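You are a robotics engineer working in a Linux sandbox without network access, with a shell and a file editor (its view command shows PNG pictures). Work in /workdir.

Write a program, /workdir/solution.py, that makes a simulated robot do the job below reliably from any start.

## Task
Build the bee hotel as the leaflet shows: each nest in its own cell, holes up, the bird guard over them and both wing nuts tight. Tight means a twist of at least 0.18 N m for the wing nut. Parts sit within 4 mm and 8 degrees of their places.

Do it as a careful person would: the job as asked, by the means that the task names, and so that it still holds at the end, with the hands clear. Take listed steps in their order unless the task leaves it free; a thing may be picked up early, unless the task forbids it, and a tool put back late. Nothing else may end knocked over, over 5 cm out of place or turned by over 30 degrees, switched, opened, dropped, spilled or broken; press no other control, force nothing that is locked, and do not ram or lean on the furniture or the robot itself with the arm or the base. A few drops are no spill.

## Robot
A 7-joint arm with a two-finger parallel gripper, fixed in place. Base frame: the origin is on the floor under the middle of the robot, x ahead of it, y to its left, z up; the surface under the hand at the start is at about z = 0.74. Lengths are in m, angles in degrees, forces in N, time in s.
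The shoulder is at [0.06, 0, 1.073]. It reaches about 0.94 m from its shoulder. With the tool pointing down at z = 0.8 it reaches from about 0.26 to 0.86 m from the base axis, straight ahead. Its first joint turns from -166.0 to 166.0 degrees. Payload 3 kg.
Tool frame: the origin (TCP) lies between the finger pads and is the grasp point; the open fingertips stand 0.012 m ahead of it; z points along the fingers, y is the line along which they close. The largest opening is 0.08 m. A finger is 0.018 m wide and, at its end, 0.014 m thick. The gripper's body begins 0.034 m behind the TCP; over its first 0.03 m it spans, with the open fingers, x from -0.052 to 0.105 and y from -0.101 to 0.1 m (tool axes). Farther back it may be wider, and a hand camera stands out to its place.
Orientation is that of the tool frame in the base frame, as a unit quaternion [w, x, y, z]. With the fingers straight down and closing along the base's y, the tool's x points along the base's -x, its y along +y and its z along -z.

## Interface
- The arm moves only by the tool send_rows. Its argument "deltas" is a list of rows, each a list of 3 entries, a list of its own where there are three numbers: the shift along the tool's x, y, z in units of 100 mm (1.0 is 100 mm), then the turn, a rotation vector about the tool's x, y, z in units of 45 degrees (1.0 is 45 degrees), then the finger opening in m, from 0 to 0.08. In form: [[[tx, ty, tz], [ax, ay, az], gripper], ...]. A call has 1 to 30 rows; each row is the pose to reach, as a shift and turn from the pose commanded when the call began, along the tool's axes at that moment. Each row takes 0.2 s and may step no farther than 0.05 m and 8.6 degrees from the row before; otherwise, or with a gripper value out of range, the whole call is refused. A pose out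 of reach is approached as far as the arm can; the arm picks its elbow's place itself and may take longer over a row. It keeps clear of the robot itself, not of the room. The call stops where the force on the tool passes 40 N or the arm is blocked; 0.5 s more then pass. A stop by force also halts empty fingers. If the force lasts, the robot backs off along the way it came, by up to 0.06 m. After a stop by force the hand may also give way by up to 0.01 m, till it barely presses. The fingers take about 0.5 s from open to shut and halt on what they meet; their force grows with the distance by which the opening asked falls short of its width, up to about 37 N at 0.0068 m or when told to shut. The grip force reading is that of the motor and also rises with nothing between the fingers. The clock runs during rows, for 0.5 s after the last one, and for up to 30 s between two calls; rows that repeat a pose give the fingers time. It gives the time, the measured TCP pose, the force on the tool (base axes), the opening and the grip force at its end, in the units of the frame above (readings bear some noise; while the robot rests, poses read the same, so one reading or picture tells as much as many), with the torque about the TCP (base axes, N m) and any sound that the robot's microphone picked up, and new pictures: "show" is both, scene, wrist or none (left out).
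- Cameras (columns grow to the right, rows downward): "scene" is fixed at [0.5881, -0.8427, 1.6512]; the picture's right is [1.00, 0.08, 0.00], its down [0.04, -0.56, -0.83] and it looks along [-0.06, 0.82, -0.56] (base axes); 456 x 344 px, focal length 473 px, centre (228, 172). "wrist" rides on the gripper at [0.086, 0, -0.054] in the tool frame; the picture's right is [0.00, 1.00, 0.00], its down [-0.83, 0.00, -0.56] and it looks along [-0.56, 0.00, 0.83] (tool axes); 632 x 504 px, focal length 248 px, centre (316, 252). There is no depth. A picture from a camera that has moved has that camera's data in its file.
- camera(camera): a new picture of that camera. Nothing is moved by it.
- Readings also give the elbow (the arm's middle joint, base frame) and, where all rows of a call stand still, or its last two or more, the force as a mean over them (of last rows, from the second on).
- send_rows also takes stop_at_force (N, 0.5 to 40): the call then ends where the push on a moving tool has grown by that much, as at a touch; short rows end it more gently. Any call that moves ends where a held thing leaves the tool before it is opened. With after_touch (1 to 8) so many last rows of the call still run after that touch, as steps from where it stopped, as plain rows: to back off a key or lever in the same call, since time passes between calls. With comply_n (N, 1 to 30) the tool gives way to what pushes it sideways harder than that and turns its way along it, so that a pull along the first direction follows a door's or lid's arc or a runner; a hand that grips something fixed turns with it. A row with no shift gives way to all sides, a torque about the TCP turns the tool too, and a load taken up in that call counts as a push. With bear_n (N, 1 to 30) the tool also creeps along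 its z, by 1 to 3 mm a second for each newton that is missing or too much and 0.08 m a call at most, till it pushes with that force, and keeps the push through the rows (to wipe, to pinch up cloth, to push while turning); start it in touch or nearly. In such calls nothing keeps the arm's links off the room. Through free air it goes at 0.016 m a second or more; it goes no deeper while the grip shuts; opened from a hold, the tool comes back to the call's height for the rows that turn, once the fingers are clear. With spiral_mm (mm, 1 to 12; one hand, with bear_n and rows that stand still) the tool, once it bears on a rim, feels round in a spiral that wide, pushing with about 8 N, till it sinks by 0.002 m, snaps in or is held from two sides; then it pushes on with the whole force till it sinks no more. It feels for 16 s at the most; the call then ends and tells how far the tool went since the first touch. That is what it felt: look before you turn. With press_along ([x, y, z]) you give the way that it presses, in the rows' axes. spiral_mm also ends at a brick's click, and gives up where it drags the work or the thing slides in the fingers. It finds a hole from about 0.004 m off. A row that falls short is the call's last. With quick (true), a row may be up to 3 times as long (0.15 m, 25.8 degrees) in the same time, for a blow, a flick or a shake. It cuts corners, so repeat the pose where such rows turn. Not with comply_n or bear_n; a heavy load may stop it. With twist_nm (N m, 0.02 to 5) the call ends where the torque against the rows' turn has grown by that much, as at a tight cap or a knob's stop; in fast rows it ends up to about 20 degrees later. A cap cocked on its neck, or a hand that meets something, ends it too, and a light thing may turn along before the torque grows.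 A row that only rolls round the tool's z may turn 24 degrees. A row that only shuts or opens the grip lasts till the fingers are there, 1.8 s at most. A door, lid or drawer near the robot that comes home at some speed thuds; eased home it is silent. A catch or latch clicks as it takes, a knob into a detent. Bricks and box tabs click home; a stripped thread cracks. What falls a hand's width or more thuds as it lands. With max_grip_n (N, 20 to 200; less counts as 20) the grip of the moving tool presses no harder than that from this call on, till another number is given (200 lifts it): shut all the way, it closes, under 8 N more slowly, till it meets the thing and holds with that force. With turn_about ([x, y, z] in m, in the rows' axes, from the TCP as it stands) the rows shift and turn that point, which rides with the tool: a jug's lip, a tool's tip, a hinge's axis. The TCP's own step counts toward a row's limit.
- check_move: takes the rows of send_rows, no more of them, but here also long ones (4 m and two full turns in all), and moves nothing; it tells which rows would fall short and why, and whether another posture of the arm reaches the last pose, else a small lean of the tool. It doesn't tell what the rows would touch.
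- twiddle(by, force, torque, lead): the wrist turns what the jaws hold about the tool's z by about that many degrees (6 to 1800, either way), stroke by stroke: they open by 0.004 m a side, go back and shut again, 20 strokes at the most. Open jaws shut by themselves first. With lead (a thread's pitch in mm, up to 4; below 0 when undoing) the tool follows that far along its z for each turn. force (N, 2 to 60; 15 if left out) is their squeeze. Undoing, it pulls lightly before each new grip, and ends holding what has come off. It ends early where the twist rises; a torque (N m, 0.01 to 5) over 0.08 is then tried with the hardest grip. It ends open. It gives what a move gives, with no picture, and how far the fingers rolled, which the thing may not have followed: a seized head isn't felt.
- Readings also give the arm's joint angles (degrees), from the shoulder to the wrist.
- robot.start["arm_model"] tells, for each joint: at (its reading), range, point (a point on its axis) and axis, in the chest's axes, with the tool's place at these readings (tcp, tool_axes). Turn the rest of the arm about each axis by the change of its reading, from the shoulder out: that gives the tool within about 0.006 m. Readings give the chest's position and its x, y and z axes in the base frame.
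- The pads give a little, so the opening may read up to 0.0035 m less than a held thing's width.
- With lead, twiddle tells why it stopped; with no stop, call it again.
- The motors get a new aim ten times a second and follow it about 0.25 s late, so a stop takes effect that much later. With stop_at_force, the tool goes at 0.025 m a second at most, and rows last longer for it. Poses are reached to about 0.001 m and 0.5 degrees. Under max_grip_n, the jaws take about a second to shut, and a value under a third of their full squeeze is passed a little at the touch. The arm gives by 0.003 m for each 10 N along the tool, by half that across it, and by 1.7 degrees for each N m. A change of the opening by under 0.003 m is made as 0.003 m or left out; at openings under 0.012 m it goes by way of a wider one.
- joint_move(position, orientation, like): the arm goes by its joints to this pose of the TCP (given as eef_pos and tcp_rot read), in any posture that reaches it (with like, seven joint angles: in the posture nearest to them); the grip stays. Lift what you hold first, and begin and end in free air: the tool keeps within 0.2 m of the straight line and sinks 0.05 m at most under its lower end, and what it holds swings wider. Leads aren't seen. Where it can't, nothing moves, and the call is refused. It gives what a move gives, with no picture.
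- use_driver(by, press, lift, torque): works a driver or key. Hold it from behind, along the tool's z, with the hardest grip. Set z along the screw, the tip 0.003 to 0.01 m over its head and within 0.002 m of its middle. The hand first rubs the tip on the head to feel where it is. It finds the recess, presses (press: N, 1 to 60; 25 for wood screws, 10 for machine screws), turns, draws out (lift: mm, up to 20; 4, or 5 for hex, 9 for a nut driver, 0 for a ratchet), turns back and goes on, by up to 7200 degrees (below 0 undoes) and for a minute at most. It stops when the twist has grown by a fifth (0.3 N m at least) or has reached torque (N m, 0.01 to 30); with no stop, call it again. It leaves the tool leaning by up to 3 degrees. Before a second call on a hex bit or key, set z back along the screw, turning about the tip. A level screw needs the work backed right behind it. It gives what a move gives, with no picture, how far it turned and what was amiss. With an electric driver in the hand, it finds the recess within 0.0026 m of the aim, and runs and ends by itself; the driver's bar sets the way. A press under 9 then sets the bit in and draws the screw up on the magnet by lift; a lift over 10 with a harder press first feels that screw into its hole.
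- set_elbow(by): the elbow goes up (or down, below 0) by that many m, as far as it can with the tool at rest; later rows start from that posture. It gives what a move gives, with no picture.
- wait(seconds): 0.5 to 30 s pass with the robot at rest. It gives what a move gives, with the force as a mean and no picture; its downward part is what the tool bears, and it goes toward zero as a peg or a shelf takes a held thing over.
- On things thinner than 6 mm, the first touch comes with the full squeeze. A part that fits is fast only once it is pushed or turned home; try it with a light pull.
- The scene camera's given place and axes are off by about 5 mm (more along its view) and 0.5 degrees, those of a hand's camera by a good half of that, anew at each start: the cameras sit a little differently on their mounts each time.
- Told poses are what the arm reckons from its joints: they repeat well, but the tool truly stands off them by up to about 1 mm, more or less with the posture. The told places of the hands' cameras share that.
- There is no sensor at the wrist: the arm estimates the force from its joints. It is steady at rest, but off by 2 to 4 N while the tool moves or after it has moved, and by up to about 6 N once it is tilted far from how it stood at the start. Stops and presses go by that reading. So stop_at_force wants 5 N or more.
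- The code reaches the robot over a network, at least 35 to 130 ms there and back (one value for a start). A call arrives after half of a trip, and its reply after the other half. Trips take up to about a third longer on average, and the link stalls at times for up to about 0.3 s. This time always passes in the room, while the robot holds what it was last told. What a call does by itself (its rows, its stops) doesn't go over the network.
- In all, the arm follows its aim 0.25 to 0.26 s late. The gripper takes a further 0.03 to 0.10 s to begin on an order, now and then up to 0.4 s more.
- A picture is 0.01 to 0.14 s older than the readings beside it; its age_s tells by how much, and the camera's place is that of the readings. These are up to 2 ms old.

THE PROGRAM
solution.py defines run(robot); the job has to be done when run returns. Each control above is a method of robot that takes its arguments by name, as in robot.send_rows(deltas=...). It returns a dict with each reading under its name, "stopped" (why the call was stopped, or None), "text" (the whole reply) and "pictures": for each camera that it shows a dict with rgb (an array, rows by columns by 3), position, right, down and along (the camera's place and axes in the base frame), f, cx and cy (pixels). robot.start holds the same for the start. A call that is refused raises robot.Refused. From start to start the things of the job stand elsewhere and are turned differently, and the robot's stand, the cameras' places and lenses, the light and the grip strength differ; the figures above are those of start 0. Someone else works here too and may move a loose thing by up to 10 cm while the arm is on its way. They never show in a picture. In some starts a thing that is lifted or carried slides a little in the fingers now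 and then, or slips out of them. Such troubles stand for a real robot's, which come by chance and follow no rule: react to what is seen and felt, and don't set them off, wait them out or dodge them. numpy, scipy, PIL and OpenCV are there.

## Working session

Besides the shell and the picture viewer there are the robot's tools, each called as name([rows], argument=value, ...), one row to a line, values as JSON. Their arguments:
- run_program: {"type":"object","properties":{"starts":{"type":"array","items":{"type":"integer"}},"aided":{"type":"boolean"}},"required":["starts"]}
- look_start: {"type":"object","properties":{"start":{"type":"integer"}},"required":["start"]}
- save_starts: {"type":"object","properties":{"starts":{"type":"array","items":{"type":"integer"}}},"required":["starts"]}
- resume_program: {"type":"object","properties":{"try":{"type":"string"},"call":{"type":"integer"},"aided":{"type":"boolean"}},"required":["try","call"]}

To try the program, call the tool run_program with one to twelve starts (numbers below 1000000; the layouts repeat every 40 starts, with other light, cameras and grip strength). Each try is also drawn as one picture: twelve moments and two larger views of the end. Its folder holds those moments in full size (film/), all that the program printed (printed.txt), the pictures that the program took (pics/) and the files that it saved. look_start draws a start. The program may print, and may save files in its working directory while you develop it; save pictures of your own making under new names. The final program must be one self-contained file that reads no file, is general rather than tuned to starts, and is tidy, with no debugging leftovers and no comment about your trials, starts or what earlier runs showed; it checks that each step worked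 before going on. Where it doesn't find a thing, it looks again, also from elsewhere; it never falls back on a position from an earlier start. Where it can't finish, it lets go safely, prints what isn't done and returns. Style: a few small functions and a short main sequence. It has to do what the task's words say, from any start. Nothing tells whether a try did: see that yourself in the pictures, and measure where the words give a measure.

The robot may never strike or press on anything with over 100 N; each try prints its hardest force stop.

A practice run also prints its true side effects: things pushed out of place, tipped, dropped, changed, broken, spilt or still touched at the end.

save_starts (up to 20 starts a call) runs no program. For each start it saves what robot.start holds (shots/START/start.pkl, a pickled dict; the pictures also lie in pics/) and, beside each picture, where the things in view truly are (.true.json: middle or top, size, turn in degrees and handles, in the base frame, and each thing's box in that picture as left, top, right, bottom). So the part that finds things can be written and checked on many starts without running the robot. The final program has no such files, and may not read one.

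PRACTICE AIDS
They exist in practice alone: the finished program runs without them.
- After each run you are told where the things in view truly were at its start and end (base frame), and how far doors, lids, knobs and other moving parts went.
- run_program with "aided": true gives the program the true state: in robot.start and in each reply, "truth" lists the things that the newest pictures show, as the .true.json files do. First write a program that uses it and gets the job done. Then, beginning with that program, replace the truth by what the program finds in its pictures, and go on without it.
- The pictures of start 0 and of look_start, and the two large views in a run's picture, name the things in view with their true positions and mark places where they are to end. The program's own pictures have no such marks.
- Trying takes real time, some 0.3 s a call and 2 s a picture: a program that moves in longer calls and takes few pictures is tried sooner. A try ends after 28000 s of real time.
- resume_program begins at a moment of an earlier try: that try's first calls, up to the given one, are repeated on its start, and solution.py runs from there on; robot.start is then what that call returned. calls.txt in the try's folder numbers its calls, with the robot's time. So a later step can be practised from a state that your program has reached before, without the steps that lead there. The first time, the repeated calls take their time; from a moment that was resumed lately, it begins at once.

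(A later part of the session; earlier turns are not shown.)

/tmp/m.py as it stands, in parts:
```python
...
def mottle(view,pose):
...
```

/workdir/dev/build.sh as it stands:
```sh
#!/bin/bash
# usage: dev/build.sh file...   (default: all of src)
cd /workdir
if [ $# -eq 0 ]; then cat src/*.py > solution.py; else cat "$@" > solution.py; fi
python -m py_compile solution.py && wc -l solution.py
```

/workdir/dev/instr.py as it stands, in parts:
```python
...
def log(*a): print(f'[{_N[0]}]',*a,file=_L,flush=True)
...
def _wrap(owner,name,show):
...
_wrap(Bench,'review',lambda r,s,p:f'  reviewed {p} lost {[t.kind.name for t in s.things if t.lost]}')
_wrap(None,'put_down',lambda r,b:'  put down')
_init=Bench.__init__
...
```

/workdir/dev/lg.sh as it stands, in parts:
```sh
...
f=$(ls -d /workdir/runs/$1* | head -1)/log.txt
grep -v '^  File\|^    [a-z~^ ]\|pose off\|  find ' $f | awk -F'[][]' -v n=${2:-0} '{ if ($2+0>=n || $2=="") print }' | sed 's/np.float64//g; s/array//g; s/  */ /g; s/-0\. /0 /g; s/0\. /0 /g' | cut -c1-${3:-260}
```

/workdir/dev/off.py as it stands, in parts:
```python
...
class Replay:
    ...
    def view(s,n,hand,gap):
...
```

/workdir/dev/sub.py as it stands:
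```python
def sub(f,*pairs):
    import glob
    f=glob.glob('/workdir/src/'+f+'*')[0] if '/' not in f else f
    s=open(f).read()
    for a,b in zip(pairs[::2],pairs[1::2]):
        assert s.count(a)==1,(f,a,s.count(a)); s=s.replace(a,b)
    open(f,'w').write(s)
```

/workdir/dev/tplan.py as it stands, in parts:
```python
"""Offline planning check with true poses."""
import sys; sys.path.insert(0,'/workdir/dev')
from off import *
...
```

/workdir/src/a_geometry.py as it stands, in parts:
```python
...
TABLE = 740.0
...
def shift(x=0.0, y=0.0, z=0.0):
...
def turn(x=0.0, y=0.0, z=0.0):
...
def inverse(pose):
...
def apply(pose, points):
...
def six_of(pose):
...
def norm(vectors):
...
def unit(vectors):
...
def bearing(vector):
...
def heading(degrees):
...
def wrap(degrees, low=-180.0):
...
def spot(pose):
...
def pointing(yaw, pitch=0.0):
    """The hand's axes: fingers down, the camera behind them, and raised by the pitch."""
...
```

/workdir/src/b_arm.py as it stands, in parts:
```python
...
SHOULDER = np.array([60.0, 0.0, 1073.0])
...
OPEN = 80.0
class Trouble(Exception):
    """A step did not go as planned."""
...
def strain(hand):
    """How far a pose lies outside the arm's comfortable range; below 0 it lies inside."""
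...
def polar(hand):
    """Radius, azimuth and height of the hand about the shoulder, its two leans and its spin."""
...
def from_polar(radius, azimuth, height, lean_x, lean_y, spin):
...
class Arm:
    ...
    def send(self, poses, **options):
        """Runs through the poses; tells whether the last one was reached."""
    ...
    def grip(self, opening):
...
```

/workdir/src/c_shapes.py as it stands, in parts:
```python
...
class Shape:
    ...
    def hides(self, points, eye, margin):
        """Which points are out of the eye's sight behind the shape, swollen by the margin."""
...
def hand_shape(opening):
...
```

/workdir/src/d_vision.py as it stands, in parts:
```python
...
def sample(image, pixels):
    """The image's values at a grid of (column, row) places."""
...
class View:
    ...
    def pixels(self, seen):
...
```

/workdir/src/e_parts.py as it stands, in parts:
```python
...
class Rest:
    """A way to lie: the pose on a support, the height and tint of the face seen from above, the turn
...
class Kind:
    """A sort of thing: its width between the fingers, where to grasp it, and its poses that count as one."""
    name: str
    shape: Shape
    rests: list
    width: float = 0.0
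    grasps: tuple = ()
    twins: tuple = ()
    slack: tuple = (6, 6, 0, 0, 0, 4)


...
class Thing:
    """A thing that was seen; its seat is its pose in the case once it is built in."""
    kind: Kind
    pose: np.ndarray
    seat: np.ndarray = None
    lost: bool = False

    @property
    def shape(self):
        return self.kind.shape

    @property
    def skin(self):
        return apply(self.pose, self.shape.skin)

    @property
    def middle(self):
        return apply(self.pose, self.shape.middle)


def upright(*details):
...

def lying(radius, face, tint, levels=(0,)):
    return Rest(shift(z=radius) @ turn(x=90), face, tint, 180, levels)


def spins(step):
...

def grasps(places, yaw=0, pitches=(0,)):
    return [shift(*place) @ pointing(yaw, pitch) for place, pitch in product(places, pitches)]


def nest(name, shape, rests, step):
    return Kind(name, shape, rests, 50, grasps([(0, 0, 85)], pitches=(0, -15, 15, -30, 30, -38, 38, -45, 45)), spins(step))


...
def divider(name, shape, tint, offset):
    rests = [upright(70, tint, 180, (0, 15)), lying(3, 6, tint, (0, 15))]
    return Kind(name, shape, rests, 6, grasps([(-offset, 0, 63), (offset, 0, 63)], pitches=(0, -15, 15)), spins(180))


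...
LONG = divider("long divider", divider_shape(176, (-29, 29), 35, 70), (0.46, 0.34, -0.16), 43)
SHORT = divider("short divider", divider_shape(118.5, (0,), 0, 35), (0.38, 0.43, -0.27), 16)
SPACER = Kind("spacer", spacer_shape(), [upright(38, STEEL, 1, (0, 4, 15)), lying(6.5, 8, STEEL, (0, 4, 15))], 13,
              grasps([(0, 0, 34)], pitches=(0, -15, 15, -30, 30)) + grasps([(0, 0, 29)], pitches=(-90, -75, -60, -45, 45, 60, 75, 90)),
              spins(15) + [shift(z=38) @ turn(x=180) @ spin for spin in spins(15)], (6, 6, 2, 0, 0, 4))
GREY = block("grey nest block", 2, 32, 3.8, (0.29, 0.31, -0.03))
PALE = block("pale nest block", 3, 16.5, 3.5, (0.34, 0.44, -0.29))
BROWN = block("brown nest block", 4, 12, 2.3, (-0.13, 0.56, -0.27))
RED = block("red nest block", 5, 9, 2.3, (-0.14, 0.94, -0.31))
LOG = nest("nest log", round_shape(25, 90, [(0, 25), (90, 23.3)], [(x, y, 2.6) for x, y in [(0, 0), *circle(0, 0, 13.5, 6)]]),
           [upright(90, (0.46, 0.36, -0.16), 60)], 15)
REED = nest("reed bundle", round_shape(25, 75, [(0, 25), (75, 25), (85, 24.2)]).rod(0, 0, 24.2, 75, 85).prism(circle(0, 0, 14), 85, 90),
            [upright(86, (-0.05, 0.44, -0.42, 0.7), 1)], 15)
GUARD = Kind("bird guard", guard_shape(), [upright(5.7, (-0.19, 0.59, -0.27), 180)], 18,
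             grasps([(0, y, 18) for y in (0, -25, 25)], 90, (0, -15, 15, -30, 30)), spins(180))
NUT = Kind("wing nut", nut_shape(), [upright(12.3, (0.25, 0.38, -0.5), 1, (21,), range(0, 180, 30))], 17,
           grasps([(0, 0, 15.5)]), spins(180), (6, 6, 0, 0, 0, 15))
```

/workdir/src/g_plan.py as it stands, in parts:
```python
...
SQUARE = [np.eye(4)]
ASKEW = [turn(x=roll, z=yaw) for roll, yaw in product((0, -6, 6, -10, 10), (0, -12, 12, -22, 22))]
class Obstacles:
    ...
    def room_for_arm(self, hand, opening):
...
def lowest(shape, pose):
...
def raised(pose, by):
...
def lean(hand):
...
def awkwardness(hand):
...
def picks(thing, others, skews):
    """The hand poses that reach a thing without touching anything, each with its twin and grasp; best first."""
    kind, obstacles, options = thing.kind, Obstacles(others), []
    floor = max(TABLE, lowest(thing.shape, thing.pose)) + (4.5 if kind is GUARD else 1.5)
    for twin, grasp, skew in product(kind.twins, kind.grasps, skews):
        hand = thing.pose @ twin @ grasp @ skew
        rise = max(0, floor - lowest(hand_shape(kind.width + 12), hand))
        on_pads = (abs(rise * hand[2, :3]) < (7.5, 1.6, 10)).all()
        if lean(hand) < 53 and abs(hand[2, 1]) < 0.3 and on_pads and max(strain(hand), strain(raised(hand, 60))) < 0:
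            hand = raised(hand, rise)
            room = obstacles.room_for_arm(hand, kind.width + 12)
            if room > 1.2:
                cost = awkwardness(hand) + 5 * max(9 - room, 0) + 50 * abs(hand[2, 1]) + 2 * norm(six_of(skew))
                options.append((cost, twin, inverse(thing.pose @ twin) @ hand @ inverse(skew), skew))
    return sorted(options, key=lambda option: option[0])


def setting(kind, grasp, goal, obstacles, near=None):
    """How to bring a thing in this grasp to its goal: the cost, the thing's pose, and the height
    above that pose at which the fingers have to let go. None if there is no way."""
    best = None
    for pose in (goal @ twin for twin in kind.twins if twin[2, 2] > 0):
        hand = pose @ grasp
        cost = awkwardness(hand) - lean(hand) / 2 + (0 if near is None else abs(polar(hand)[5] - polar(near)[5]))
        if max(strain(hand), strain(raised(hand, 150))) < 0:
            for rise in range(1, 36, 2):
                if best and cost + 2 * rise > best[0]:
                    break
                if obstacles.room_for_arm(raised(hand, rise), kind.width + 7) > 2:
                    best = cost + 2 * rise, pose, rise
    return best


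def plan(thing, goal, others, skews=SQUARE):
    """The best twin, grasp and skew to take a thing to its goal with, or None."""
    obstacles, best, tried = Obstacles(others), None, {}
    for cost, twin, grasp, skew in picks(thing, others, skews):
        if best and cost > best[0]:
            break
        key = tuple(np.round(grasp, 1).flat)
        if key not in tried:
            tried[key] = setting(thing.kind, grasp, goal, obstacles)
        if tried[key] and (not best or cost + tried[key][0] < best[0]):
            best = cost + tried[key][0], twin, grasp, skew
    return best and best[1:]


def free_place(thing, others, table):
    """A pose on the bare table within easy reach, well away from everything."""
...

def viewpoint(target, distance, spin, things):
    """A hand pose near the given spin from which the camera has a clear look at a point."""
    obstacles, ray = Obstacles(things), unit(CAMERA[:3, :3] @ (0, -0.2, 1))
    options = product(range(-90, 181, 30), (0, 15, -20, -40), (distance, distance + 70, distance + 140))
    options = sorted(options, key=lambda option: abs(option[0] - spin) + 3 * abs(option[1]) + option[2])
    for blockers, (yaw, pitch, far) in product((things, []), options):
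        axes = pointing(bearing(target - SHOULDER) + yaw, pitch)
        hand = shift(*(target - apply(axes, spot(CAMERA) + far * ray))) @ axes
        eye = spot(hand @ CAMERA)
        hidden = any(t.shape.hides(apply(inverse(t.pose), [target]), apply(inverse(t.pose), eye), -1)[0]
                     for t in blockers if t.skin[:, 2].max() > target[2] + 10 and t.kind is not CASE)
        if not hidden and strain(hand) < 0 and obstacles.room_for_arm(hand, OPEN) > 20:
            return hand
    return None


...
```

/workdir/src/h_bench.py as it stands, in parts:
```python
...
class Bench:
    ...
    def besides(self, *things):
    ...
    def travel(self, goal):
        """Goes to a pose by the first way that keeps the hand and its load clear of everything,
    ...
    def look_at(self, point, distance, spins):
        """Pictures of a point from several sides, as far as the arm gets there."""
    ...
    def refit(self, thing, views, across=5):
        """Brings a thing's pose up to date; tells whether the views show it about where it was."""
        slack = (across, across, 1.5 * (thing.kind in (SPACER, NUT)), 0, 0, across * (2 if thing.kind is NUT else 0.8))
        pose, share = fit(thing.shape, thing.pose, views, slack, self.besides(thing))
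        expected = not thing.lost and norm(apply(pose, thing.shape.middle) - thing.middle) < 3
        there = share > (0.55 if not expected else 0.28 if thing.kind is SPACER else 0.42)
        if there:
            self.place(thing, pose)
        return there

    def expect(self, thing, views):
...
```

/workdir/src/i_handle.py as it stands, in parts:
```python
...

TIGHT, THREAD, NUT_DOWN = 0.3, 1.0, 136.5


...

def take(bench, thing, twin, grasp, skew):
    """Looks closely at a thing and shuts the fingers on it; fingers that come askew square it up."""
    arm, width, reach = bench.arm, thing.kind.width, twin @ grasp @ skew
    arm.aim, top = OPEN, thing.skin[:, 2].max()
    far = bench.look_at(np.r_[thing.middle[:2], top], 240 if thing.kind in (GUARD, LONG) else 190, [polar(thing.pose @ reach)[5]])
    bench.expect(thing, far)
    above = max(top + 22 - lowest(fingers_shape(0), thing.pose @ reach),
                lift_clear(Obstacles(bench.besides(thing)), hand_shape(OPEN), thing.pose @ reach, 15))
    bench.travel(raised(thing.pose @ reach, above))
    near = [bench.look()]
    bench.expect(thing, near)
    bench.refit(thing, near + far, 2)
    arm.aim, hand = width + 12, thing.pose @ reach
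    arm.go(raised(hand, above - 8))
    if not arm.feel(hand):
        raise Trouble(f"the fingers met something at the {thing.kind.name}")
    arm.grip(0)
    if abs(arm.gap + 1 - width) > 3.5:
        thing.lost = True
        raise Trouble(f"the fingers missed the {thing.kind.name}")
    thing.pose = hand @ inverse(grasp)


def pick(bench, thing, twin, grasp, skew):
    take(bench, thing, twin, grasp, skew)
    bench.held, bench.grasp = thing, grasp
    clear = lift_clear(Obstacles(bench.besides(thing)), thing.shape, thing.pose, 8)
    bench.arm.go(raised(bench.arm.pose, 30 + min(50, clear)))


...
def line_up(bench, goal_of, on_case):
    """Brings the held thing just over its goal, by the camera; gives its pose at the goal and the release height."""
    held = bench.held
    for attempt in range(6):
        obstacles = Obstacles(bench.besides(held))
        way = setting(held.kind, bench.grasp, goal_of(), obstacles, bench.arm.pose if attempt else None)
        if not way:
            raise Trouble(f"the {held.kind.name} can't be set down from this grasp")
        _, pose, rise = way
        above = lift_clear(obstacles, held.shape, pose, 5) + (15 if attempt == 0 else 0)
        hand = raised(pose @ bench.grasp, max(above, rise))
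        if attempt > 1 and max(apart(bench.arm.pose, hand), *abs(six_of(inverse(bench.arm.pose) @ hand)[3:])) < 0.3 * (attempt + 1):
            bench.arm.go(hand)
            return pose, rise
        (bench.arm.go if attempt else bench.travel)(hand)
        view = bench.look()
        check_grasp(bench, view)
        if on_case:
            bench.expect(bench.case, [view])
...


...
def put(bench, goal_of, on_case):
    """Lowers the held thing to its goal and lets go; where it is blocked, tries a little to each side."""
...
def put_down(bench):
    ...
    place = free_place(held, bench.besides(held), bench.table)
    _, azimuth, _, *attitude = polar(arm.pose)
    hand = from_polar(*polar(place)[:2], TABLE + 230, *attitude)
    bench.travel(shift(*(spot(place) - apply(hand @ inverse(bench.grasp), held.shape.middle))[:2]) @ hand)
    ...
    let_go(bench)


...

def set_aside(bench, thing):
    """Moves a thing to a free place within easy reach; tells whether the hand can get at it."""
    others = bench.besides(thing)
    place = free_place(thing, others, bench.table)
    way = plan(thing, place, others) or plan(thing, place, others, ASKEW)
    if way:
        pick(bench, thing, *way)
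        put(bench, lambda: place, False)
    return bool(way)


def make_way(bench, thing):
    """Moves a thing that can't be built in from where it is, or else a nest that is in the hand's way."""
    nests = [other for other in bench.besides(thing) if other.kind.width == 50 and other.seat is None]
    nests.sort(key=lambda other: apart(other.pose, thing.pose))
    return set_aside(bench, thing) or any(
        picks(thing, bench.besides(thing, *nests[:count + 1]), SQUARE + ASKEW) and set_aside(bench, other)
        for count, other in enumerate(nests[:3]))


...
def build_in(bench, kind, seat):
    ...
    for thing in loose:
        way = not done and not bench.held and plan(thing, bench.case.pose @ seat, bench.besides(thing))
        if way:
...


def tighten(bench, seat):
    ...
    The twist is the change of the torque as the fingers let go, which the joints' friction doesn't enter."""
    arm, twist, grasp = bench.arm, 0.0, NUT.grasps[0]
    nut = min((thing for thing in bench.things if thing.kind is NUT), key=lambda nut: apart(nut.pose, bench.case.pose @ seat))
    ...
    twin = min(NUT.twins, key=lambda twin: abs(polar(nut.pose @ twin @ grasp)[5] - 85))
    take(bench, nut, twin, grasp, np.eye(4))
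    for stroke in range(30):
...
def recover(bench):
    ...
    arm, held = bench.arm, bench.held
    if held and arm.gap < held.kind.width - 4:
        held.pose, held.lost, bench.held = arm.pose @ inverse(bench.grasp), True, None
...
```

```bash
cd /workdir && cp -r src /tmp/src_ctx4 && cp -r src dev/src_ctx4 && cat > /tmp/e.py <<'E'
import sys; sys.path.insert(0,'/workdir/dev')
from sub import sub
sub('e_',
'''    """A sort of thing: its width between the fingers, where to grasp it, and its poses that count as one."""''',
'''    """A sort of thing: its ways to lie, its grasps with their widths, and its poses that count as one."""''',
'''    width: float = 0.0
    grasps''','''    grasps''',
'''    @property
    def middle(self):
        return apply(self.pose, self.shape.middle)
''','''    @property
    def middle(self):
        return apply(self.pose, self.shape.middle)

    @property
    def fallen(self):
        return self.pose[2, 2] < 0.97
''',
'''def lying(radius, face, tint, levels=(0,)):
    return Rest(shift(z=radius) @ turn(x=90), face, tint, 180, levels)
''','''def lying(radius, face, tint, levels=(0,), unseen_turns=(0,)):
    return Rest(shift(z=radius) @ turn(x=90), face, tint, 180, levels, unseen_turns)


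def flipped(height):
    return shift(z=height) @ turn(x=180)
''',
'''def grasps(places, yaw=0, pitches=(0,)):
    return [shift(*place) @ pointing(yaw, pitch) for place, pitch in product(places, pitches)]


def nest(name, shape, rests, step):
    return Kind(name, shape, rests, 50, grasps([(0, 0, 85)], pitches=(0, -15, 15, -30, 30, -38, 38, -45, 45)), spins(step))
''','''def grasps(width, places, pitches=(0,), yaw=0):
    return [(shift(*place) @ pointing(yaw, pitch), width) for place, pitch in product(places, pitches)]


def nest(name, shape, rests, step):
    by_top = grasps(50, [(0, 0, 85)], (0, -15, 15, -30, 30, -38, 38, -45, 45))
    by_side = grasps(50, [(-5, 0, z) for z in (45, 20, 70)], (90, 75, 105))
    return Kind(name, shape, rests, by_top + by_side + grasps(50, [(0, 0, 5)], (-135, 135, 180)), spins(step))
''',
'''rests, 6, grasps([(-offset, 0, 63), (offset, 0, 63)], pitches=(0, -15, 15)), spins(180))''',
'''rests, grasps(6, [(-offset, 0, 63), (offset, 0, 63)], (0, -15, 15)), spins(180))''',
'''(0, 4, 15))], 13,
              grasps([(0, 0, 34)], pitches=(0, -15, 15, -30, 30)) + grasps([(0, 0, 29)], pitches=(-90, -75, -60, -45, 45, 60, 75, 90)),
              spins(15) + [shift(z=38) @ turn(x=180) @ spin for spin in spins(15)], (6, 6, 2, 0, 0, 4))''',
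'''(0, 4, 15))],
              grasps(13, [(0, 0, 34)], (0, -15, 15, -30, 30)) + grasps(13, [(0, 0, 29)], (-90, -75, -60, -45, 45, 60, 75, 90)),
              spins(15) + [flipped(38) @ spin for spin in spins(15)], (6, 6, 2, 0, 0, 4))''',
'''[upright(90, (0.46, 0.36, -0.16), 60)], 15)''','''[upright(90, (0.46, 0.36, -0.16), 60), lying(25, 32, (-0.95, 0.55, -0.22, 0.5))], 15)''',
'''[upright(86, (-0.05, 0.44, -0.42, 0.7), 1)], 15)''','''[upright(86, (-0.05, 0.44, -0.42, 0.7), 1), lying(25, 32, (-0.1, 0.0, -0.55, 0.4), (0,), (0, 180))], 15)
NESTS = (GREY, PALE, BROWN, RED, LOG, REED)''',
'''180)], 18,
             grasps([(0, y, 18) for y in (0, -25, 25)], 90, (0, -15, 15, -30, 30)), spins(180))''',
'''180)],
             grasps(18, [(0, y, 18) for y in (0, -25, 25)], (0, -15, 15, -30, 30), 90), spins(180))''',
'''range(0, 180, 30))], 17,
           grasps([(0, 0, 15.5)]),''','''range(0, 180, 30))],
           grasps(17, [(0, 0, 15.5)]),''')
sub('g_',
'''    """The hand poses that reach a thing without touching anything, each with its twin and grasp; best first."""''',
'''    """The ways to reach a thing without touching anything, best first: their costs, the hand's pose on the
    thing before and after the fingers have squared it up, and the width between the fingers."""''',
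'''    for twin, grasp, skew in product(kind.twins, kind.grasps, skews):
        hand = thing.pose @ twin @ grasp @ skew
        rise = max(0, floor - lowest(hand_shape(kind.width + 12), hand))
        on_pads = (abs(rise * hand[2, :3]) < (7.5, 1.6, 10)).all()
        if lean(hand) < 53 and abs(hand[2, 1]) < 0.3 and on_pads and max(strain(hand), strain(raised(hand, 60))) < 0:
            hand = raised(hand, rise)
            room = obstacles.room_for_arm(hand, kind.width + 12)
            if room > 1.2:
                cost = awkwardness(hand) + 5 * max(9 - room, 0) + 50 * abs(hand[2, 1]) + 2 * norm(six_of(skew))
                options.append((cost, twin, inverse(thing.pose @ twin) @ hand @ inverse(skew), skew))
''','''    for twin, (grasp, width), skew in product(kind.twins, kind.grasps, skews):
        hand = thing.pose @ twin @ grasp @ skew
        if lean(hand) > 53 or abs(hand[2, 1]) > 0.3:
            continue
        rise = max(0, floor - lowest(hand_shape(width + 12), hand))
        on_pads = (abs(rise * hand[2, :3]) < (7.5, 1.6, 10)).all()
        if on_pads and max(strain(hand), strain(raised(hand, 60))) < 0:
            hand = raised(hand, rise)
            room, reach = obstacles.room_for_arm(hand, width + 12), inverse(thing.pose) @ hand
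            if room > 1.2:
                cost = awkwardness(hand) + 5 * max(9 - room, 0) + 50 * abs(hand[2, 1]) + 2 * norm(six_of(skew))
                options.append((cost, reach, inverse(twin) @ reach @ inverse(skew), width))
''',
'def setting(kind, grasp, goal,','def setting(kind, grasp, width, goal,',
'''raised(hand, rise), kind.width + 7)''','''raised(hand, rise), width + 7)''',
'''        if max(strain(hand), strain(raised(hand, 150))) < 0:''','''        if lean(hand) < 60 and max(strain(hand), strain(raised(hand, 150))) < 0:''',
'''    """The best twin, grasp and skew to take a thing to its goal with, or None."""''',
'''    """The best way to take a thing so that it can be brought to its goal, or None."""''',
'for cost, twin, grasp, skew in picks(','for cost, reach, grasp, width in picks(',
'setting(thing.kind, grasp, goal, obstacles)','setting(thing.kind, grasp, width, goal, obstacles)',
'best = cost + tried[key][0], twin, grasp, skew','best = cost + tried[key][0], reach, grasp, width',
'''def viewpoint(''','''def plan_aside(thing, others, table):
    """A way to take a thing and a goal for it on a free place: upright, or else lying so that it can be stood up."""
    place = free_place(thing, others, table)
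    for rest, skews in product(thing.kind.rests[:1 + thing.fallen], (SQUARE, ASKEW)):
        way = plan(thing, place @ rest.attitude, others, skews)
        if way:
            return way, place @ rest.attitude
    return None


def viewpoint(''')
sub('h_',
'''        slack = (across, across, 1.5 * (thing.kind in (SPACER, NUT)), 0, 0, across * (2 if thing.kind is NUT else 0.8))''',
'''        height, tilt = (0.6 * across, across) if thing.fallen else (1.5 * (thing.kind in (SPACER, NUT)), 0)
        slack = (across, across, height, tilt, tilt, across * (2 if thing.kind is NUT else 0.8))''')
sub('i_',
'''def take(bench, thing, twin, grasp, skew):''','''def take(bench, thing, reach, grasp, width):''',
'''    arm, width, reach = bench.arm, thing.kind.width, twin @ grasp @ skew
    arm.aim, top = OPEN, thing.skin[:, 2].max()
''','''    arm, top = bench.arm, thing.skin[:, 2].max()
    arm.aim = OPEN
''',
'''def pick(bench, thing, twin, grasp, skew):
    take(bench, thing, twin, grasp, skew)''','''def pick(bench, thing, reach, grasp, width):
    take(bench, thing, reach, grasp, width)''',
'''    arm.aim, hand = width + 12, thing.pose @ reach''','''    arm.aim, hand = min(width + 12, OPEN), thing.pose @ reach''',
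'setting(held.kind, bench.grasp, goal_of()','setting(held.kind, bench.grasp, bench.arm.gap + 1, goal_of()',
'''    others = bench.besides(thing)
    place = free_place(thing, others, bench.table)
    way = plan(thing, place, others) or plan(thing, place, others, ASKEW)
    if way:
        pick(bench, thing, *way)
        put(bench, lambda: place, False)
    return bool(way)
''','''    if thing.kind in NESTS and thing.fallen:
        find_holes(bench, thing)
    way, goal = plan_aside(thing, bench.besides(thing), bench.table) or (None, None)
    if way:
        pick(bench, thing, *way)
        put(bench, lambda: goal, False)
    return bool(way)
''',
'''def set_aside(''','''def mottle(view, pose, others):
    """How unevenly bright the top of a nest in this pose looks; for a hidden one, halfway between plain and holed."""
    face = apply(pose, [(x, y, 90) for x, y in product(range(-18, 19), repeat=2) if np.hypot(x, y) < 21])
    eye, blockers = spot(view.camera), [(view.fingers, view.hand), *((other.shape, other.pose) for other in others)]
    hidden = np.any([shape.hides(apply(inverse(place), face), apply(inverse(place), eye), 2) for shape, place in blockers], 0)
    if hidden.mean() > 0.5 or unit(eye - face[0]) @ pose[:3, 2] < 0.3:
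        return MOTTLED
    return sample(view.tint, [view.pixels(apply(inverse(view.camera), face[~hidden]))])[0, :, 0].std()


def find_holes(bench, nest):
    """Looks at both ends of a fallen nest and takes the more mottled one for that with the holes."""
    ends, views = [nest.pose, nest.pose @ flipped(90)], []
    for end in ends:
        target = apply(end, (0, 0, 170))
        views += bench.look_at(target, 150, [wrap(bearing(-end[:3, 2]) - bearing(target - SHOULDER), -135)])
    bench.expect(nest, views)
    nest.pose = max((nest.pose, nest.pose @ flipped(90)),
                    key=lambda end: mottle(max(views, key=lambda view: spot(view.camera) @ end[:3, 2]), end, bench.besides(nest)))


def set_aside(''',
'TIGHT, THREAD, NUT_DOWN = 0.3, 1.0, 136.5','TIGHT, THREAD, NUT_DOWN = 0.3, 1.0, 136.5\nMOTTLED = 0.13',
'other.kind.width == 50 and','other.kind in NESTS and',
'picks(thing, bench.besides(thing, *nests[:count + 1]), SQUARE + ASKEW) and','plan_aside(thing, bench.besides(thing, *nests[:count + 1]), bench.table) and',
'''        way = not done and not bench.held and plan(''','''        way = not (done or bench.held or (thing.fallen and kind in NESTS)) and plan(''',
'''    arm, twist, grasp = bench.arm, 0.0, NUT.grasps[0]''','''    arm, twist, (grasp, width) = bench.arm, 0.0, NUT.grasps[0]''',
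'take(bench, nut, twin, grasp, np.eye(4))','take(bench, nut, twin @ grasp, grasp, width)',
'''    if held and arm.gap < held.kind.width - 4:''','''    if held:
        arm.grip(0)
    if held and arm.gap < 2.5:''',
'''    _, azimuth, _, *attitude = polar(arm.pose)
    hand = from_polar(*polar(place)[:2], TABLE + 230, *attitude)''','''    hand = from_polar(*polar(place)[:2], TABLE + 230, *polar(arm.pose)[3:])''')
sub('/workdir/dev/instr.py',
'''f'{polar(t.pose@r[0]@r[1]@r[2])} g {spot(r[1])} skew {six_of(r[2])[3:]}\'''','''f'{polar(t.pose@r[0])} g {spot(r[1])} w {r[2]}\'''',
'''_wrap(None,'put_down\'''','''_wrap(None,'mottle',lambda r,v,p,o:f'  mottle {r:.3f} view {v.n} facing {unit(spot(v.camera)-apply(p,(0,0,90)))@p[:3,2]:.2f}')
_wrap(None,'set_aside',lambda r,b,t:f'=== set_aside {t.kind.name} {r} fallen {t.fallen}')
_wrap(None,'put_down\'''')
E
python /tmp/e.py && grep -n "twin\b" src/i_handle.py src/g_plan.py | head -20; grep -n "kind.width" src/*.py
```

```text
src/i_handle.py:157:    errors = [six_of(inverse(goal @ twin) @ thing.pose) for twin in thing.kind.twins]
src/i_handle.py:188:    twin = min(NUT.twins, key=lambda twin: abs(polar(nut.pose @ twin @ grasp)[5] - 85))
src/i_handle.py:189:    take(bench, nut, twin @ grasp, grasp, width)
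src/g_plan.py:46:    for twin, (grasp, width), skew in product(kind.twins, kind.grasps, skews):
src/g_plan.py:47:        hand = thing.pose @ twin @ grasp @ skew
src/g_plan.py:57:                options.append((cost, reach, inverse(twin) @ reach @ inverse(skew), width))
src/g_plan.py:65:    for pose in (goal @ twin for twin in kind.twins if twin[2, 2] > 0):
```

```bash
cd /workdir && cat > dev/drop.py <<'E'

# ---- development: drop things on purpose to practise the recovery
_dropped=set(); _pick=pick
def pick(bench,thing,*a):
    _pick(bench,thing,*a); arm=bench.arm
    if id(thing) in _dropped or thing.kind not in DROP: return
    _dropped.add(id(thing)); rng=np.random.default_rng(int(abs(thing.pose[0,3])*100))
    for k in range(8):
        h=shift(z=rng.uniform(10,30))@arm.pose@turn(y=rng.choice([-1,1])*rng.uniform(25,38))
        if thing.kind in (LONG,SHORT,NUT): h=shift(*(heading(rng.uniform(0,360))*rng.uniform(20,70)))@h@turn(x=rng.uniform(-15,15))
        if strain(h)<0:
            try: bench.travel(h); break
            except Trouble: pass
    arm.aim=80
    try: arm.send([arm.pose]*5)
    except Trouble: pass
    log('=== DEV DROP',thing.kind.name); raise Trouble('dev drop')
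E
echo 'DROP=NESTS; STEPS=STEPS[5:12]' > /tmp/cfg.py && dev/build.sh src/*.py dev/instr.py dev/drop.py /tmp/cfg.py
```

```text
1411 solution.py
```

run_program(starts=[1,4,15,19], aided=true)

```text
start 1: the program ran to its end; ended at 153 s after 83 calls; force stops 0; side effects: none; picture: runs/024_start1/film.png
truly, at the start (base frame, m): bee hotel case middle [0.39, 0.511, 0.814], turned 50.0 degrees; long divider middle [0.516, 0.315, 0.79], turned -43.0 degrees; short divider middle [0.453, 0.289, 0.79], turned -43.0 degrees; spacer middle [0.303, 0.394, 0.759], turned -159.0 degrees; short divider middle [0.414, 0.246, 0.79], turned -43.0 degrees; spacer middle [0.427, 0.272, 0.774], turned -92.0 degrees; pale nest block middle [0.13, 0.566, 0.785], turned -43.0 degrees; reed bundle middle [0.148, 0.775, 0.785], turned -78.0 degrees; red nest block middle [0.058, 0.838, 0.785], turned 170.0 degrees; grey nest block middle [0.209, 0.628, 0.785], turned 119.0 degrees; brown nest block middle [0.316, 0.848, 0.785], turned 1.0 degrees; reed bundle middle [0.096, 0.691, 0.785], turned 44.0 degrees; nest log middle [0.265, 0.352, 0.785], turned -70.0 degrees; bird guard middle [0.717, 0.414, 0.748], turned -116.0 degrees; wing nut middle [0.567, 0.183, 0.772], turned -43.0 degrees; wing nut middle [0.528, 0.14, 0.772], turned -43.0 degrees
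truly, at the end (base frame, m): bee hotel case middle [0.39, 0.511, 0.814], turned 50.0 degrees; long divider middle [0.516, 0.315, 0.79], turned -43.0 degrees; short divider middle [0.453, 0.289, 0.79], turned -43.0 degrees; spacer middle [0.303, 0.394, 0.759], turned -159.0 degrees; short divider middle [0.414, 0.246, 0.79], turned -43.0 degrees; brown nest block middle [0.316, 0.848, 0.785], turned 1.0 degrees; nest log middle [0.265, 0.368, 0.765], turned 20.0 degrees; bird guard middle [0.717, 0.414, 0.748], turned -116.0 degrees; wing nut middle [0.567, 0.183, 0.772], turned -43.0 degrees; wing nut middle [0.528, 0.14, 0.772], turned -43.0 degrees; divider board middle [0.496, 0.249, 0.754], turned -43.0 degrees
<run_path>.Trouble: the arm did not arrive (out of reach)

start 4: the program ran to its end; ended at 682 s after 370 calls; force stops 0; side effects: none; picture: runs/024_start4/film.png
truly, at the start (base frame, m): bee hotel case middle [0.66, 0.111, 0.814], turned 1.0 degrees; long divider middle [0.597, -0.16, 0.79], turned -90.0 degrees; short divider middle [0.535, -0.132, 0.79], turned -90.0 degrees; spacer middle [0.443, -0.206, 0.759], turned -160.0 degrees; short divider middle [0.477, -0.132, 0.79], turned -90.0 degrees; spacer middle [0.419, -0.305, 0.759], turned -31.0 degrees; pale nest block middle [0.781, 0.443, 0.785], turned -112.0 degrees; reed bundle middle [0.514, 0.579, 0.785], turned 58.0 degrees; red nest block middle [0.614, 0.466, 0.785], turned 111.0 degrees; grey nest block middle [0.559, 0.375, 0.785], turned -86.0 degrees; brown nest block middle [0.692, 0.348, 0.785], turned 0.0 degrees; reed bundle middle [0.565, 0.292, 0.785], turned -110.0 degrees; nest log middle [0.74, 0.578, 0.785], turned 79.0 degrees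; bird guard middle [0.803, -0.17, 0.748], turned -95.0 degrees; wing nut middle [0.535, -0.288, 0.772], turned -90.0 degrees; wing nut middle [0.477, -0.288, 0.772], turned -90.0 degrees
truly, at the end (base frame, m): bee hotel case middle [0.66, 0.111, 0.814], turned 0.0 degrees; long divider middle [0.597, -0.16, 0.79], turned -90.0 degrees; short divider middle [0.535, -0.132, 0.79], turned -90.0 degrees; spacer middle [0.443, -0.206, 0.759], turned -160.0 degrees; short divider middle [0.477, -0.132, 0.79], turned -90.0 degrees; spacer middle [0.419, -0.305, 0.759], turned -31.0 degrees; pale nest block middle [0.781, 0.443, 0.785], turned -112.0 degrees; reed bundle middle [0.506, 0.5, 0.764], turned 51.0 degrees; red nest block middle [0.614, 0.466, 0.785], turned 111.0 degrees; grey nest block middle [0.559, 0.376, 0.785], turned -86.0 degrees; brown nest block middle [0.692, 0.348, 0.785], turned 0.0 degrees; reed bundle middle [0.677, 0.266, 0.764], turned 178.0 degrees; nest log middle [0.661, 0.169, 0.798], turned -55.0 degrees; bird guard middle [0.803, -0.17, 0.748], turned -95.0 degrees; wing nut middle [0.535, -0.288, 0.772], turned -90.0 degrees; wing nut middle [0.477, -0.288, 0.772], turned -90.0 degrees
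<run_path>.Trouble: the parts are in each other's way

start 15: the program ran to its end; ended at 407 s after 188 calls; force stops 0; side effects: none; picture: runs/024_start15/film.png
truly, at the start (base frame, m): bee hotel case middle [0.479, 0.433, 0.814], turned -41.0 degrees; long divider middle [0.636, 0.152, 0.79], turned -46.0 degrees; short divider middle [0.571, 0.13, 0.79], turned -46.0 degrees; spacer middle [0.766, 0.132, 0.759], turned -49.0 degrees; short divider middle [0.53, 0.089, 0.79], turned -46.0 degrees; spacer middle [0.598, 0.061, 0.774], turned 116.0 degrees; pale nest block middle [0.275, 0.314, 0.785], turned 19.0 degrees; reed bundle middle [0.363, 0.631, 0.785], turned 81.0 degrees; red nest block middle [0.396, 0.792, 0.785], turned 116.0 degrees; grey nest block middle [0.157, 0.47, 0.785], turned -38.0 degrees; brown nest block middle [0.492, 0.742, 0.785], turned 49.0 degrees; reed bundle middle [0.063, 0.613, 0.785], turned -161.0 degrees; nest log middle [0.407, 0.265, 0.785], turned -48.0 degrees; bird guard middle [0.704, 0.251, 0.748], turned -45.0 degrees; wing nut middle [0.679, 0.017, 0.772], turned -46.0 degrees; wing nut middle [0.638, -0.023, 0.772], turned -46.0 degrees
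truly, at the end (base frame, m): bee hotel case middle [0.479, 0.433, 0.814], turned -41.0 degrees; long divider middle [0.636, 0.152, 0.79], turned -46.0 degrees; short divider middle [0.571, 0.13, 0.79], turned -46.0 degrees; spacer middle [0.766, 0.132, 0.759], turned -49.0 degrees; short divider middle [0.53, 0.089, 0.79], turned -46.0 degrees; spacer middle [0.598, 0.061, 0.774], turned 116.0 degrees; pale nest block middle [0.271, 0.315, 0.785], turned 16.0 degrees; reed bundle middle [0.363, 0.631, 0.785], turned 81.0 degrees; red nest block middle [0.396, 0.792, 0.785], turned 116.0 degrees; grey nest block middle [0.157, 0.47, 0.785], turned -38.0 degrees; brown nest block middle [0.492, 0.742, 0.785], turned 49.0 degrees; nest log middle [0.326, 0.288, 0.765], turned 173.0 degrees; bird guard middle [0.704, 0.251, 0.748], turned -45.0 degrees; wing nut middle [0.679, 0.017, 0.772], turned -46.0 degrees; wing nut middle [0.638, -0.023, 0.772], turned -46.0 degrees; divider board middle [0.612, 0.088, 0.754], turned -46.0 degrees
<run_path>.Trouble: there is no clear way for the arm

start 19: the program ran to its end; ended at 218 s after 116 calls; force stops 0; side effects: none; picture: runs/024_start19/film.png
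truly, at the start (base frame, m): bee hotel case middle [0.407, 0.443, 0.814], turned -119.0 degrees; long divider middle [0.503, 0.191, 0.79], turned -42.0 degrees; short divider middle [0.44, 0.164, 0.79], turned -42.0 degrees; spacer middle [0.548, 0.25, 0.746], turned -113.0 degrees; short divider middle [0.401, 0.121, 0.79], turned -42.0 degrees; spacer middle [0.531, -0.063, 0.759], turned -125.0 degrees; pale nest block middle [0.293, 0.309, 0.785], turned -44.0 degrees; reed bundle middle [0.064, 0.455, 0.785], turned -149.0 degrees; red nest block middle [0.299, 0.741, 0.785], turned -61.0 degrees; grey nest block middle [0.252, 0.555, 0.785], turned -81.0 degrees; brown nest block middle [0.063, 0.584, 0.785], turned -104.0 degrees; reed bundle middle [-0.032, 0.564, 0.785], turned -55.0 degrees; nest log middle [0.141, 0.393, 0.785], turned -2.0 degrees; bird guard middle [0.672, 0.237, 0.748], turned -19.0 degrees; wing nut middle [0.556, 0.058, 0.772], turned -42.0 degrees; wing nut middle [0.517, 0.016, 0.772], turned -42.0 degrees
truly, at the end (base frame, m): bee hotel case middle [0.407, 0.443, 0.814], turned -119.0 degrees; long divider middle [0.503, 0.191, 0.79], turned -42.0 degrees; short divider middle [0.44, 0.164, 0.79], turned -42.0 degrees; spacer middle [0.548, 0.25, 0.746], turned -113.0 degrees; short divider middle [0.401, 0.121, 0.79], turned -42.0 degrees; spacer middle [0.531, -0.063, 0.759], turned -125.0 degrees; pale nest block middle [0.293, 0.309, 0.785], turned -44.0 degrees; reed bundle middle [0.064, 0.455, 0.785], turned -149.0 degrees; red nest block middle [0.299, 0.741, 0.785], turned -61.0 degrees; grey nest block middle [0.252, 0.555, 0.785], turned -81.0 degrees; brown nest block middle [0.063, 0.584, 0.785], turned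 -104.0 degrees; reed bundle middle [-0.032, 0.564, 0.785], turned -55.0 degrees; nest log middle [0.157, 0.363, 0.765], turned 28.0 degrees; bird guard middle [0.672, 0.237, 0.748], turned -19.0 degrees; leaflet middle [0.599, 0.627, 0.873], turned -46.0 degrees; divider board middle [0.483, 0.125, 0.754], turned -42.0 degrees
<run_path>.Trouble: there is no clear way for the arm
```

```bash
cd /workdir && for s in 1 15 19; do echo "#### $s"; grep -v '^  File\|^    [a-z~^ ]\|pose off' runs/024_start$s/log.txt | sed -n '/DEV DROP/,$p' | sed 's/np.float64//g; s/array//g; s/  */ /g; s/-0\. /0 /g; s/0\. /0 /g' | cut -c1-230 | head -42; done
```

```text
#### 1
[37] === DEV DROP nest log
[37] TROUBLE in build_in : dev drop
[38] grip 0 gap 0.0 f 17.3 
[39] grip 8.0 gap 7.9 f 0.1 
[42] TRUE off nest log [-11.87 30.92 -76.64] at [0.26, 0.366, 0.765] tilt 90
[44] TRUE off nest log [-11.87 30.92 -76.64] at [0.26, 0.366, 0.765] tilt 90
[46] TRUE off nest log [-11.87 30.92 -76.64] at [0.26, 0.366, 0.765] tilt 90
[46] fit case 0.87 [-0.18 0.3 0 0 0 0.01] [42, 44, 46]
[46] fit short divider 0.84 [-0.55 0.29 0 0 0 0.08] [42, 44, 46]
[46] fit short divider 0.86 [-0.55 0.22 0 0 0 -0.14] [42, 44, 46]
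[46] fit nest log 0.24 [-1.6 -0.66 0.09 0.97 1.72 0.9 ] [42, 44, 46]
[46] fit spacer 0.83 [-0.27 0.08 -0.24 0 0 0 ] [42, 44, 46]
[46] fit spacer 0.78 [-0.07 0.43 -0.05 0 0 0 ] [42, 44, 46]
[46] find nest log (([261., 366., 765.]), (-0.0)) [(0.34, 0.61, 0.75), (0.06, 0.32, 0.43), (0.04, 0.36, 0.32)]
[46] reviewed [265.39 352.41 877.11] lost [] 
[46] === recovered 
[51] fit nest log 0.72 [ 0.32 -0.73 -0.75 -0.65 0.39 0.13] [48, 51]
[51] mottle 0.122 view 48 facing 0.71 
[51] mottle 0.495 view 51 facing 0.66 
[51] plan nest log NONE 
[51] plan nest log NONE 
[51] plan nest log [ 401.2 58.46 759.45 11.78 -8.52 -128.23] g [-5. 0 20.] w 50 
[54] fit nest log 0.77 [ 1.04 0.25 -4.61 -1.58 -0.07 -0.6 ] [54]
[56] feel True left [0 0 0.] 
[57] fit nest log 0.81 [-1.38 0.64 1.84 1.92 0.48 0.48] [57]
[57] fit nest log 0.76 [ 0.23 0.09 -0.17 0.12 -0.05 -0.01] [57, 54]
[59] CALL send_rows {'stop_at_force': 8.0} | eef_pos: [0.2699, 0.343, 0.7591] ; ft_force: [0.6, 0.3, 1.1] ; opening: 0.0617 ; j: [118.0, 35.3, -50.8, 146.6, 96.4, 36.1, 52.1] ; stopped in row 13: the force on the tool changed by a
[59] feel False left [0.22 0.07 2.83] 
[59] TROUBLE in set_aside : the fingers met something at the nest log
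[59] TROUBLE in build_in : the fingers met something at the nest log
[60] grip 69.69999999999999 gap 69.6 f 0.0 
[62] CALL send_rows {} | eef_pos: [0.2664, 0.3431, 0.8981] ; ft_force: [-0.4, 0.1, 0.4] ; opening: 0.0797 ; j: [163.9, 27.9, -101.5, 155.1, 66.2, 42.2, 72.2] ; out of reach, approached as far as the arm can: row 2 (row 2: the arm 
[62] TROUBLE in review : the arm did not arrive (out of reach)
[62] TROUBLE in recover : the arm did not arrive (out of reach)
[63] grip 87.69999999999999 gap 79.7 f 0.1 
[64] CALL send_rows {} | eef_pos: [0.2666, 0.343, 0.898] ; ft_force: [-0.4, 0.2, 0.4] ; opening: 0.0797 ; j: [163.9, 27.8, -101.4, 155.1, 66.2, 42.2, 72.2] ; out of reach, approached as far as the arm can: row 1 (row 1: the arm wo
[65] CALL send_rows {} | eef_pos: [0.2666, 0.343, 0.898] ; ft_force: [-0.3, 0.2, 0.3] ; opening: 0.0797 ; j: [163.9, 27.8, -101.5, 155.1, 66.2, 42.2, 72.2] ; out of reach, approached as far as the arm can: row 1 (row 1: the arm wo
[65] TROUBLE in review : the arm did not arrive (out of reach)
[65] TROUBLE in recover : the arm did not arrive (out of reach)
[66] grip 87.69999999999999 gap 79.7 f 0.0 
[67] CALL send_rows {} | eef_pos: [0.2666, 0.343, 0.898] ; ft_force: [-0.3, 0.3, 0.4] ; opening: 0.0797 ; j: [163.9, 27.8, -101.4, 155.1, 66.2, 42.2, 72.2] ; out of reach, approached as far as the arm can: row 1 (row 1: the arm wo
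[68] CALL send_rows {} | eef_pos: [0.2666, 0.343, 0.898] ; ft_force: [-0.4, 0.2, 0.3] ; opening: 0.0797 ; j: [163.9, 27.8, -101.5, 155.1, 66.2, 42.2, 72.2] ; out of reach, approached as far as the arm can: row 1 (row 1: the arm wo
#### 15
[35] === DEV DROP nest log
[35] TROUBLE in build_in : dev drop
[36] grip 0 gap 0.0 f 25.5 
[37] grip 8.0 gap 8.1 f 0.1 
[40] TRUE off nest log [-80.45 45.07 -83.15] at [0.326, 0.288, 0.765] tilt 90
[42] TRUE off nest log [-80.45 45.07 -83.15] at [0.326, 0.288, 0.765] tilt 90
[44] TRUE off nest log [-80.45 45.07 -83.15] at [0.326, 0.288, 0.765] tilt 90
[44] fit case 0.93 [-0.05 0.27 0 0 0 0.05] [40, 42, 44]
[44] fit short divider 0.87 [-0.1 0.52 0 0 0 -0.04] [40, 42, 44]
[44] fit short divider 0.81 [-0.03 0.52 0 0 0 0.13] [40, 42, 44]
[44] fit nest log 0.15 [ 0.43 -0.4 1.73 -1.62 -0.21 1.02] [40, 42, 44]
[44] fit pale nest block 0.80 [-4.67 0.12 0 0 0 -2.58] [40, 42, 44]
[44] find nest log (([327., 289., 765.]), (0.0)) [(0.33, 0.63, 0.72), (0.05, 0.35, 0.38), (0.04, 0.35, 0.35)]
[44] reviewed [407.38 265.96 880.85] lost [] 
[44] === recovered 
[49] feel True left [0 0 0.] 
[50] fit nest log 0.82 [-0.57 -0.43 -2.43 2.46 15.26 -0.04] [46, 50]
[50] mottle 0.479 view 46 facing 0.62 
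[50] mottle 0.136 view 50 facing 0.54 
[50] plan nest log NONE 
[50] plan nest log NONE 
[50] plan nest log [361.16 43.58 767.77 38.86 -27.68 213.44] g [ 5.48 -1.51 5.07] w 50 
[52] fit nest log 0.77 [ 0.03 0.3 -0.94 0.46 -2.1 -0.2 ] [52]
[52] TROUBLE in set_aside : there is no clear way for the arm
[52] TROUBLE in build_in : there is no clear way for the arm
[53] grip 87.9 gap 79.9 f 0.1 
[61] fit nest log 0.84 [ 0.51 0.97 1.85 0.27 -0.08 0.46] [57, 59, 61]
[61] fit pale nest block 0.89 [-0.07 0.51 0 0 0 -0.34] [57, 59, 61]
[61] reviewed [318.64 280.42 908.98] lost [] 
[61] === recovered 
[66] feel True left [0 0 0.] 
[67] fit nest log 0.84 [-0.65 -1.35 -0.99 -0.5 2.62 -0.31] [63, 67]
[67] mottle 0.476 view 63 facing 0.62 
[67] mottle 0.133 view 67 facing 0.55 
[67] plan nest log NONE 
[67] plan nest log NONE 
[67] plan nest log NONE 
[67] plan nest log [372.67 45.08 760.65 15.27 -8.13 218.95] g [-1.45 -0.06 20.05] w 50 
[69] fit nest log 0.78 [ 0.17 0.22 -1.05 0.35 -1.09 -0.14] [69]
[69] TROUBLE in set_aside : there is no clear way for the arm
[69] TROUBLE in build_in : there is no clear way for the arm
[70] grip 87.9 gap 79.9 f 0.1 
#### 19
[35] === DEV DROP nest log
[35] TROUBLE in build_in : dev drop
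[36] grip 0 gap 0.0 f 17.5 
[37] grip 8.0 gap 8.2 f 0.0 
[40] TRUE off nest log [ 26.56 -49.21 -87.36] at [0.157, 0.363, 0.765] tilt 90
[42] TRUE off nest log [ 26.56 -49.21 -87.36] at [0.157, 0.363, 0.765] tilt 90
[44] TRUE off nest log [ 26.56 -49.21 -87.36] at [0.157, 0.363, 0.765] tilt 90
[44] fit nest log 0.16 [-5.5 1.47 2.51 -0.75 0.08 0.61] [40, 42, 44]
[44] fit pale nest block 0.80 [ 0.18 -0.43 0 0 0 0.2 ] [40, 42, 44]
[44] fit grey nest block 0.84 [ 0.18 -0.22 0 0 0 0.06] [40, 42, 44]
[44] fit brown nest block 0.72 [ 0.68 -0.29 0 0 0 -0.02] [40, 42, 44]
[44] fit reed bundle 0.57 [ 0.53 1.94 0 0 0 0 ] [40, 42, 44]
[44] find nest log (([157., 363., 765.]), (0.0)) [(0.33, 0.75, 0.66), (0.05, 0.41, 0.36), (0.05, 0.4, 0.35)]
[44] reviewed [140.56 393.14 886.04] lost [] 
[44] === recovered 
[44] TROUBLE in set_aside : there is no clear way for the arm
[44] TROUBLE in build_in : there is no clear way for the arm
[45] grip 87.9 gap 79.9 f 0.1 
[53] fit nest log 0.74 [-0.06 0.12 -1.23 -0.19 -1.84 0.11] [49, 51, 53]
[53] fit pale nest block 0.82 [-0.04 0.02 0 0 0 0.09] [49, 51, 53]
[53] fit grey nest block 0.82 [-0.15 -0.13 0 0 0 0.11] [49, 51, 53]
[53] fit brown nest block 0.70 [-0.05 -0.14 0 0 0 0.4 ] [49, 51, 53]
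[53] fit reed bundle 0.56 [-0.07 0.01 0 0 0 0 ] [49, 51, 53]
[53] reviewed [ 170.06 403.1 1007.2 ] lost [] 
[53] === recovered 
[53] TROUBLE in set_aside : there is no clear way for the arm
[53] TROUBLE in build_in : there is no clear way for the arm
[54] grip 87.9 gap 79.9 f 0.1 
[62] fit case 0.78 [ 0.3 -0.31 0 0 0 0 ] [58, 60, 62]
[62] fit nest log 0.70 [-0.23 0.38 -0.64 -0.72 -0.2 -0.14] [58, 60, 62]
[62] fit pale nest block 0.82 [-0.26 0.01 0 0 0 0.02] [58, 60, 62]
[62] fit grey nest block 0.83 [-0.22 0.17 0 0 0 0.14] [58, 60, 62]
[62] fit reed bundle 0.62 [-0.67 0.17 0 0 0 0 ] [58, 60, 62]
[62] reviewed [ 199.8 411.36 1007.63] lost [] 
[62] === recovered 
[62] TROUBLE in set_aside : there is no clear way for the arm
[62] TROUBLE in build_in : there is no clear way for the arm
[63] grip 87.9 gap 79.9 f 0.1 
[71] fit case 0.81 [ 0.1 0.23 0 0 0 0.03] [67, 69, 71]
[71] fit nest log 0.71 [-0.06 -0.05 -0.22 0.5 -1.12 0.3 ] [67, 69, 71]
[71] fit pale nest block 0.81 [-0.05 0.3 0 0 0 -0.58] [67, 69, 71]
[71] fit grey nest block 0.83 [ 0.04 0.2 0 0 0 0.04] [67, 69, 71]
```

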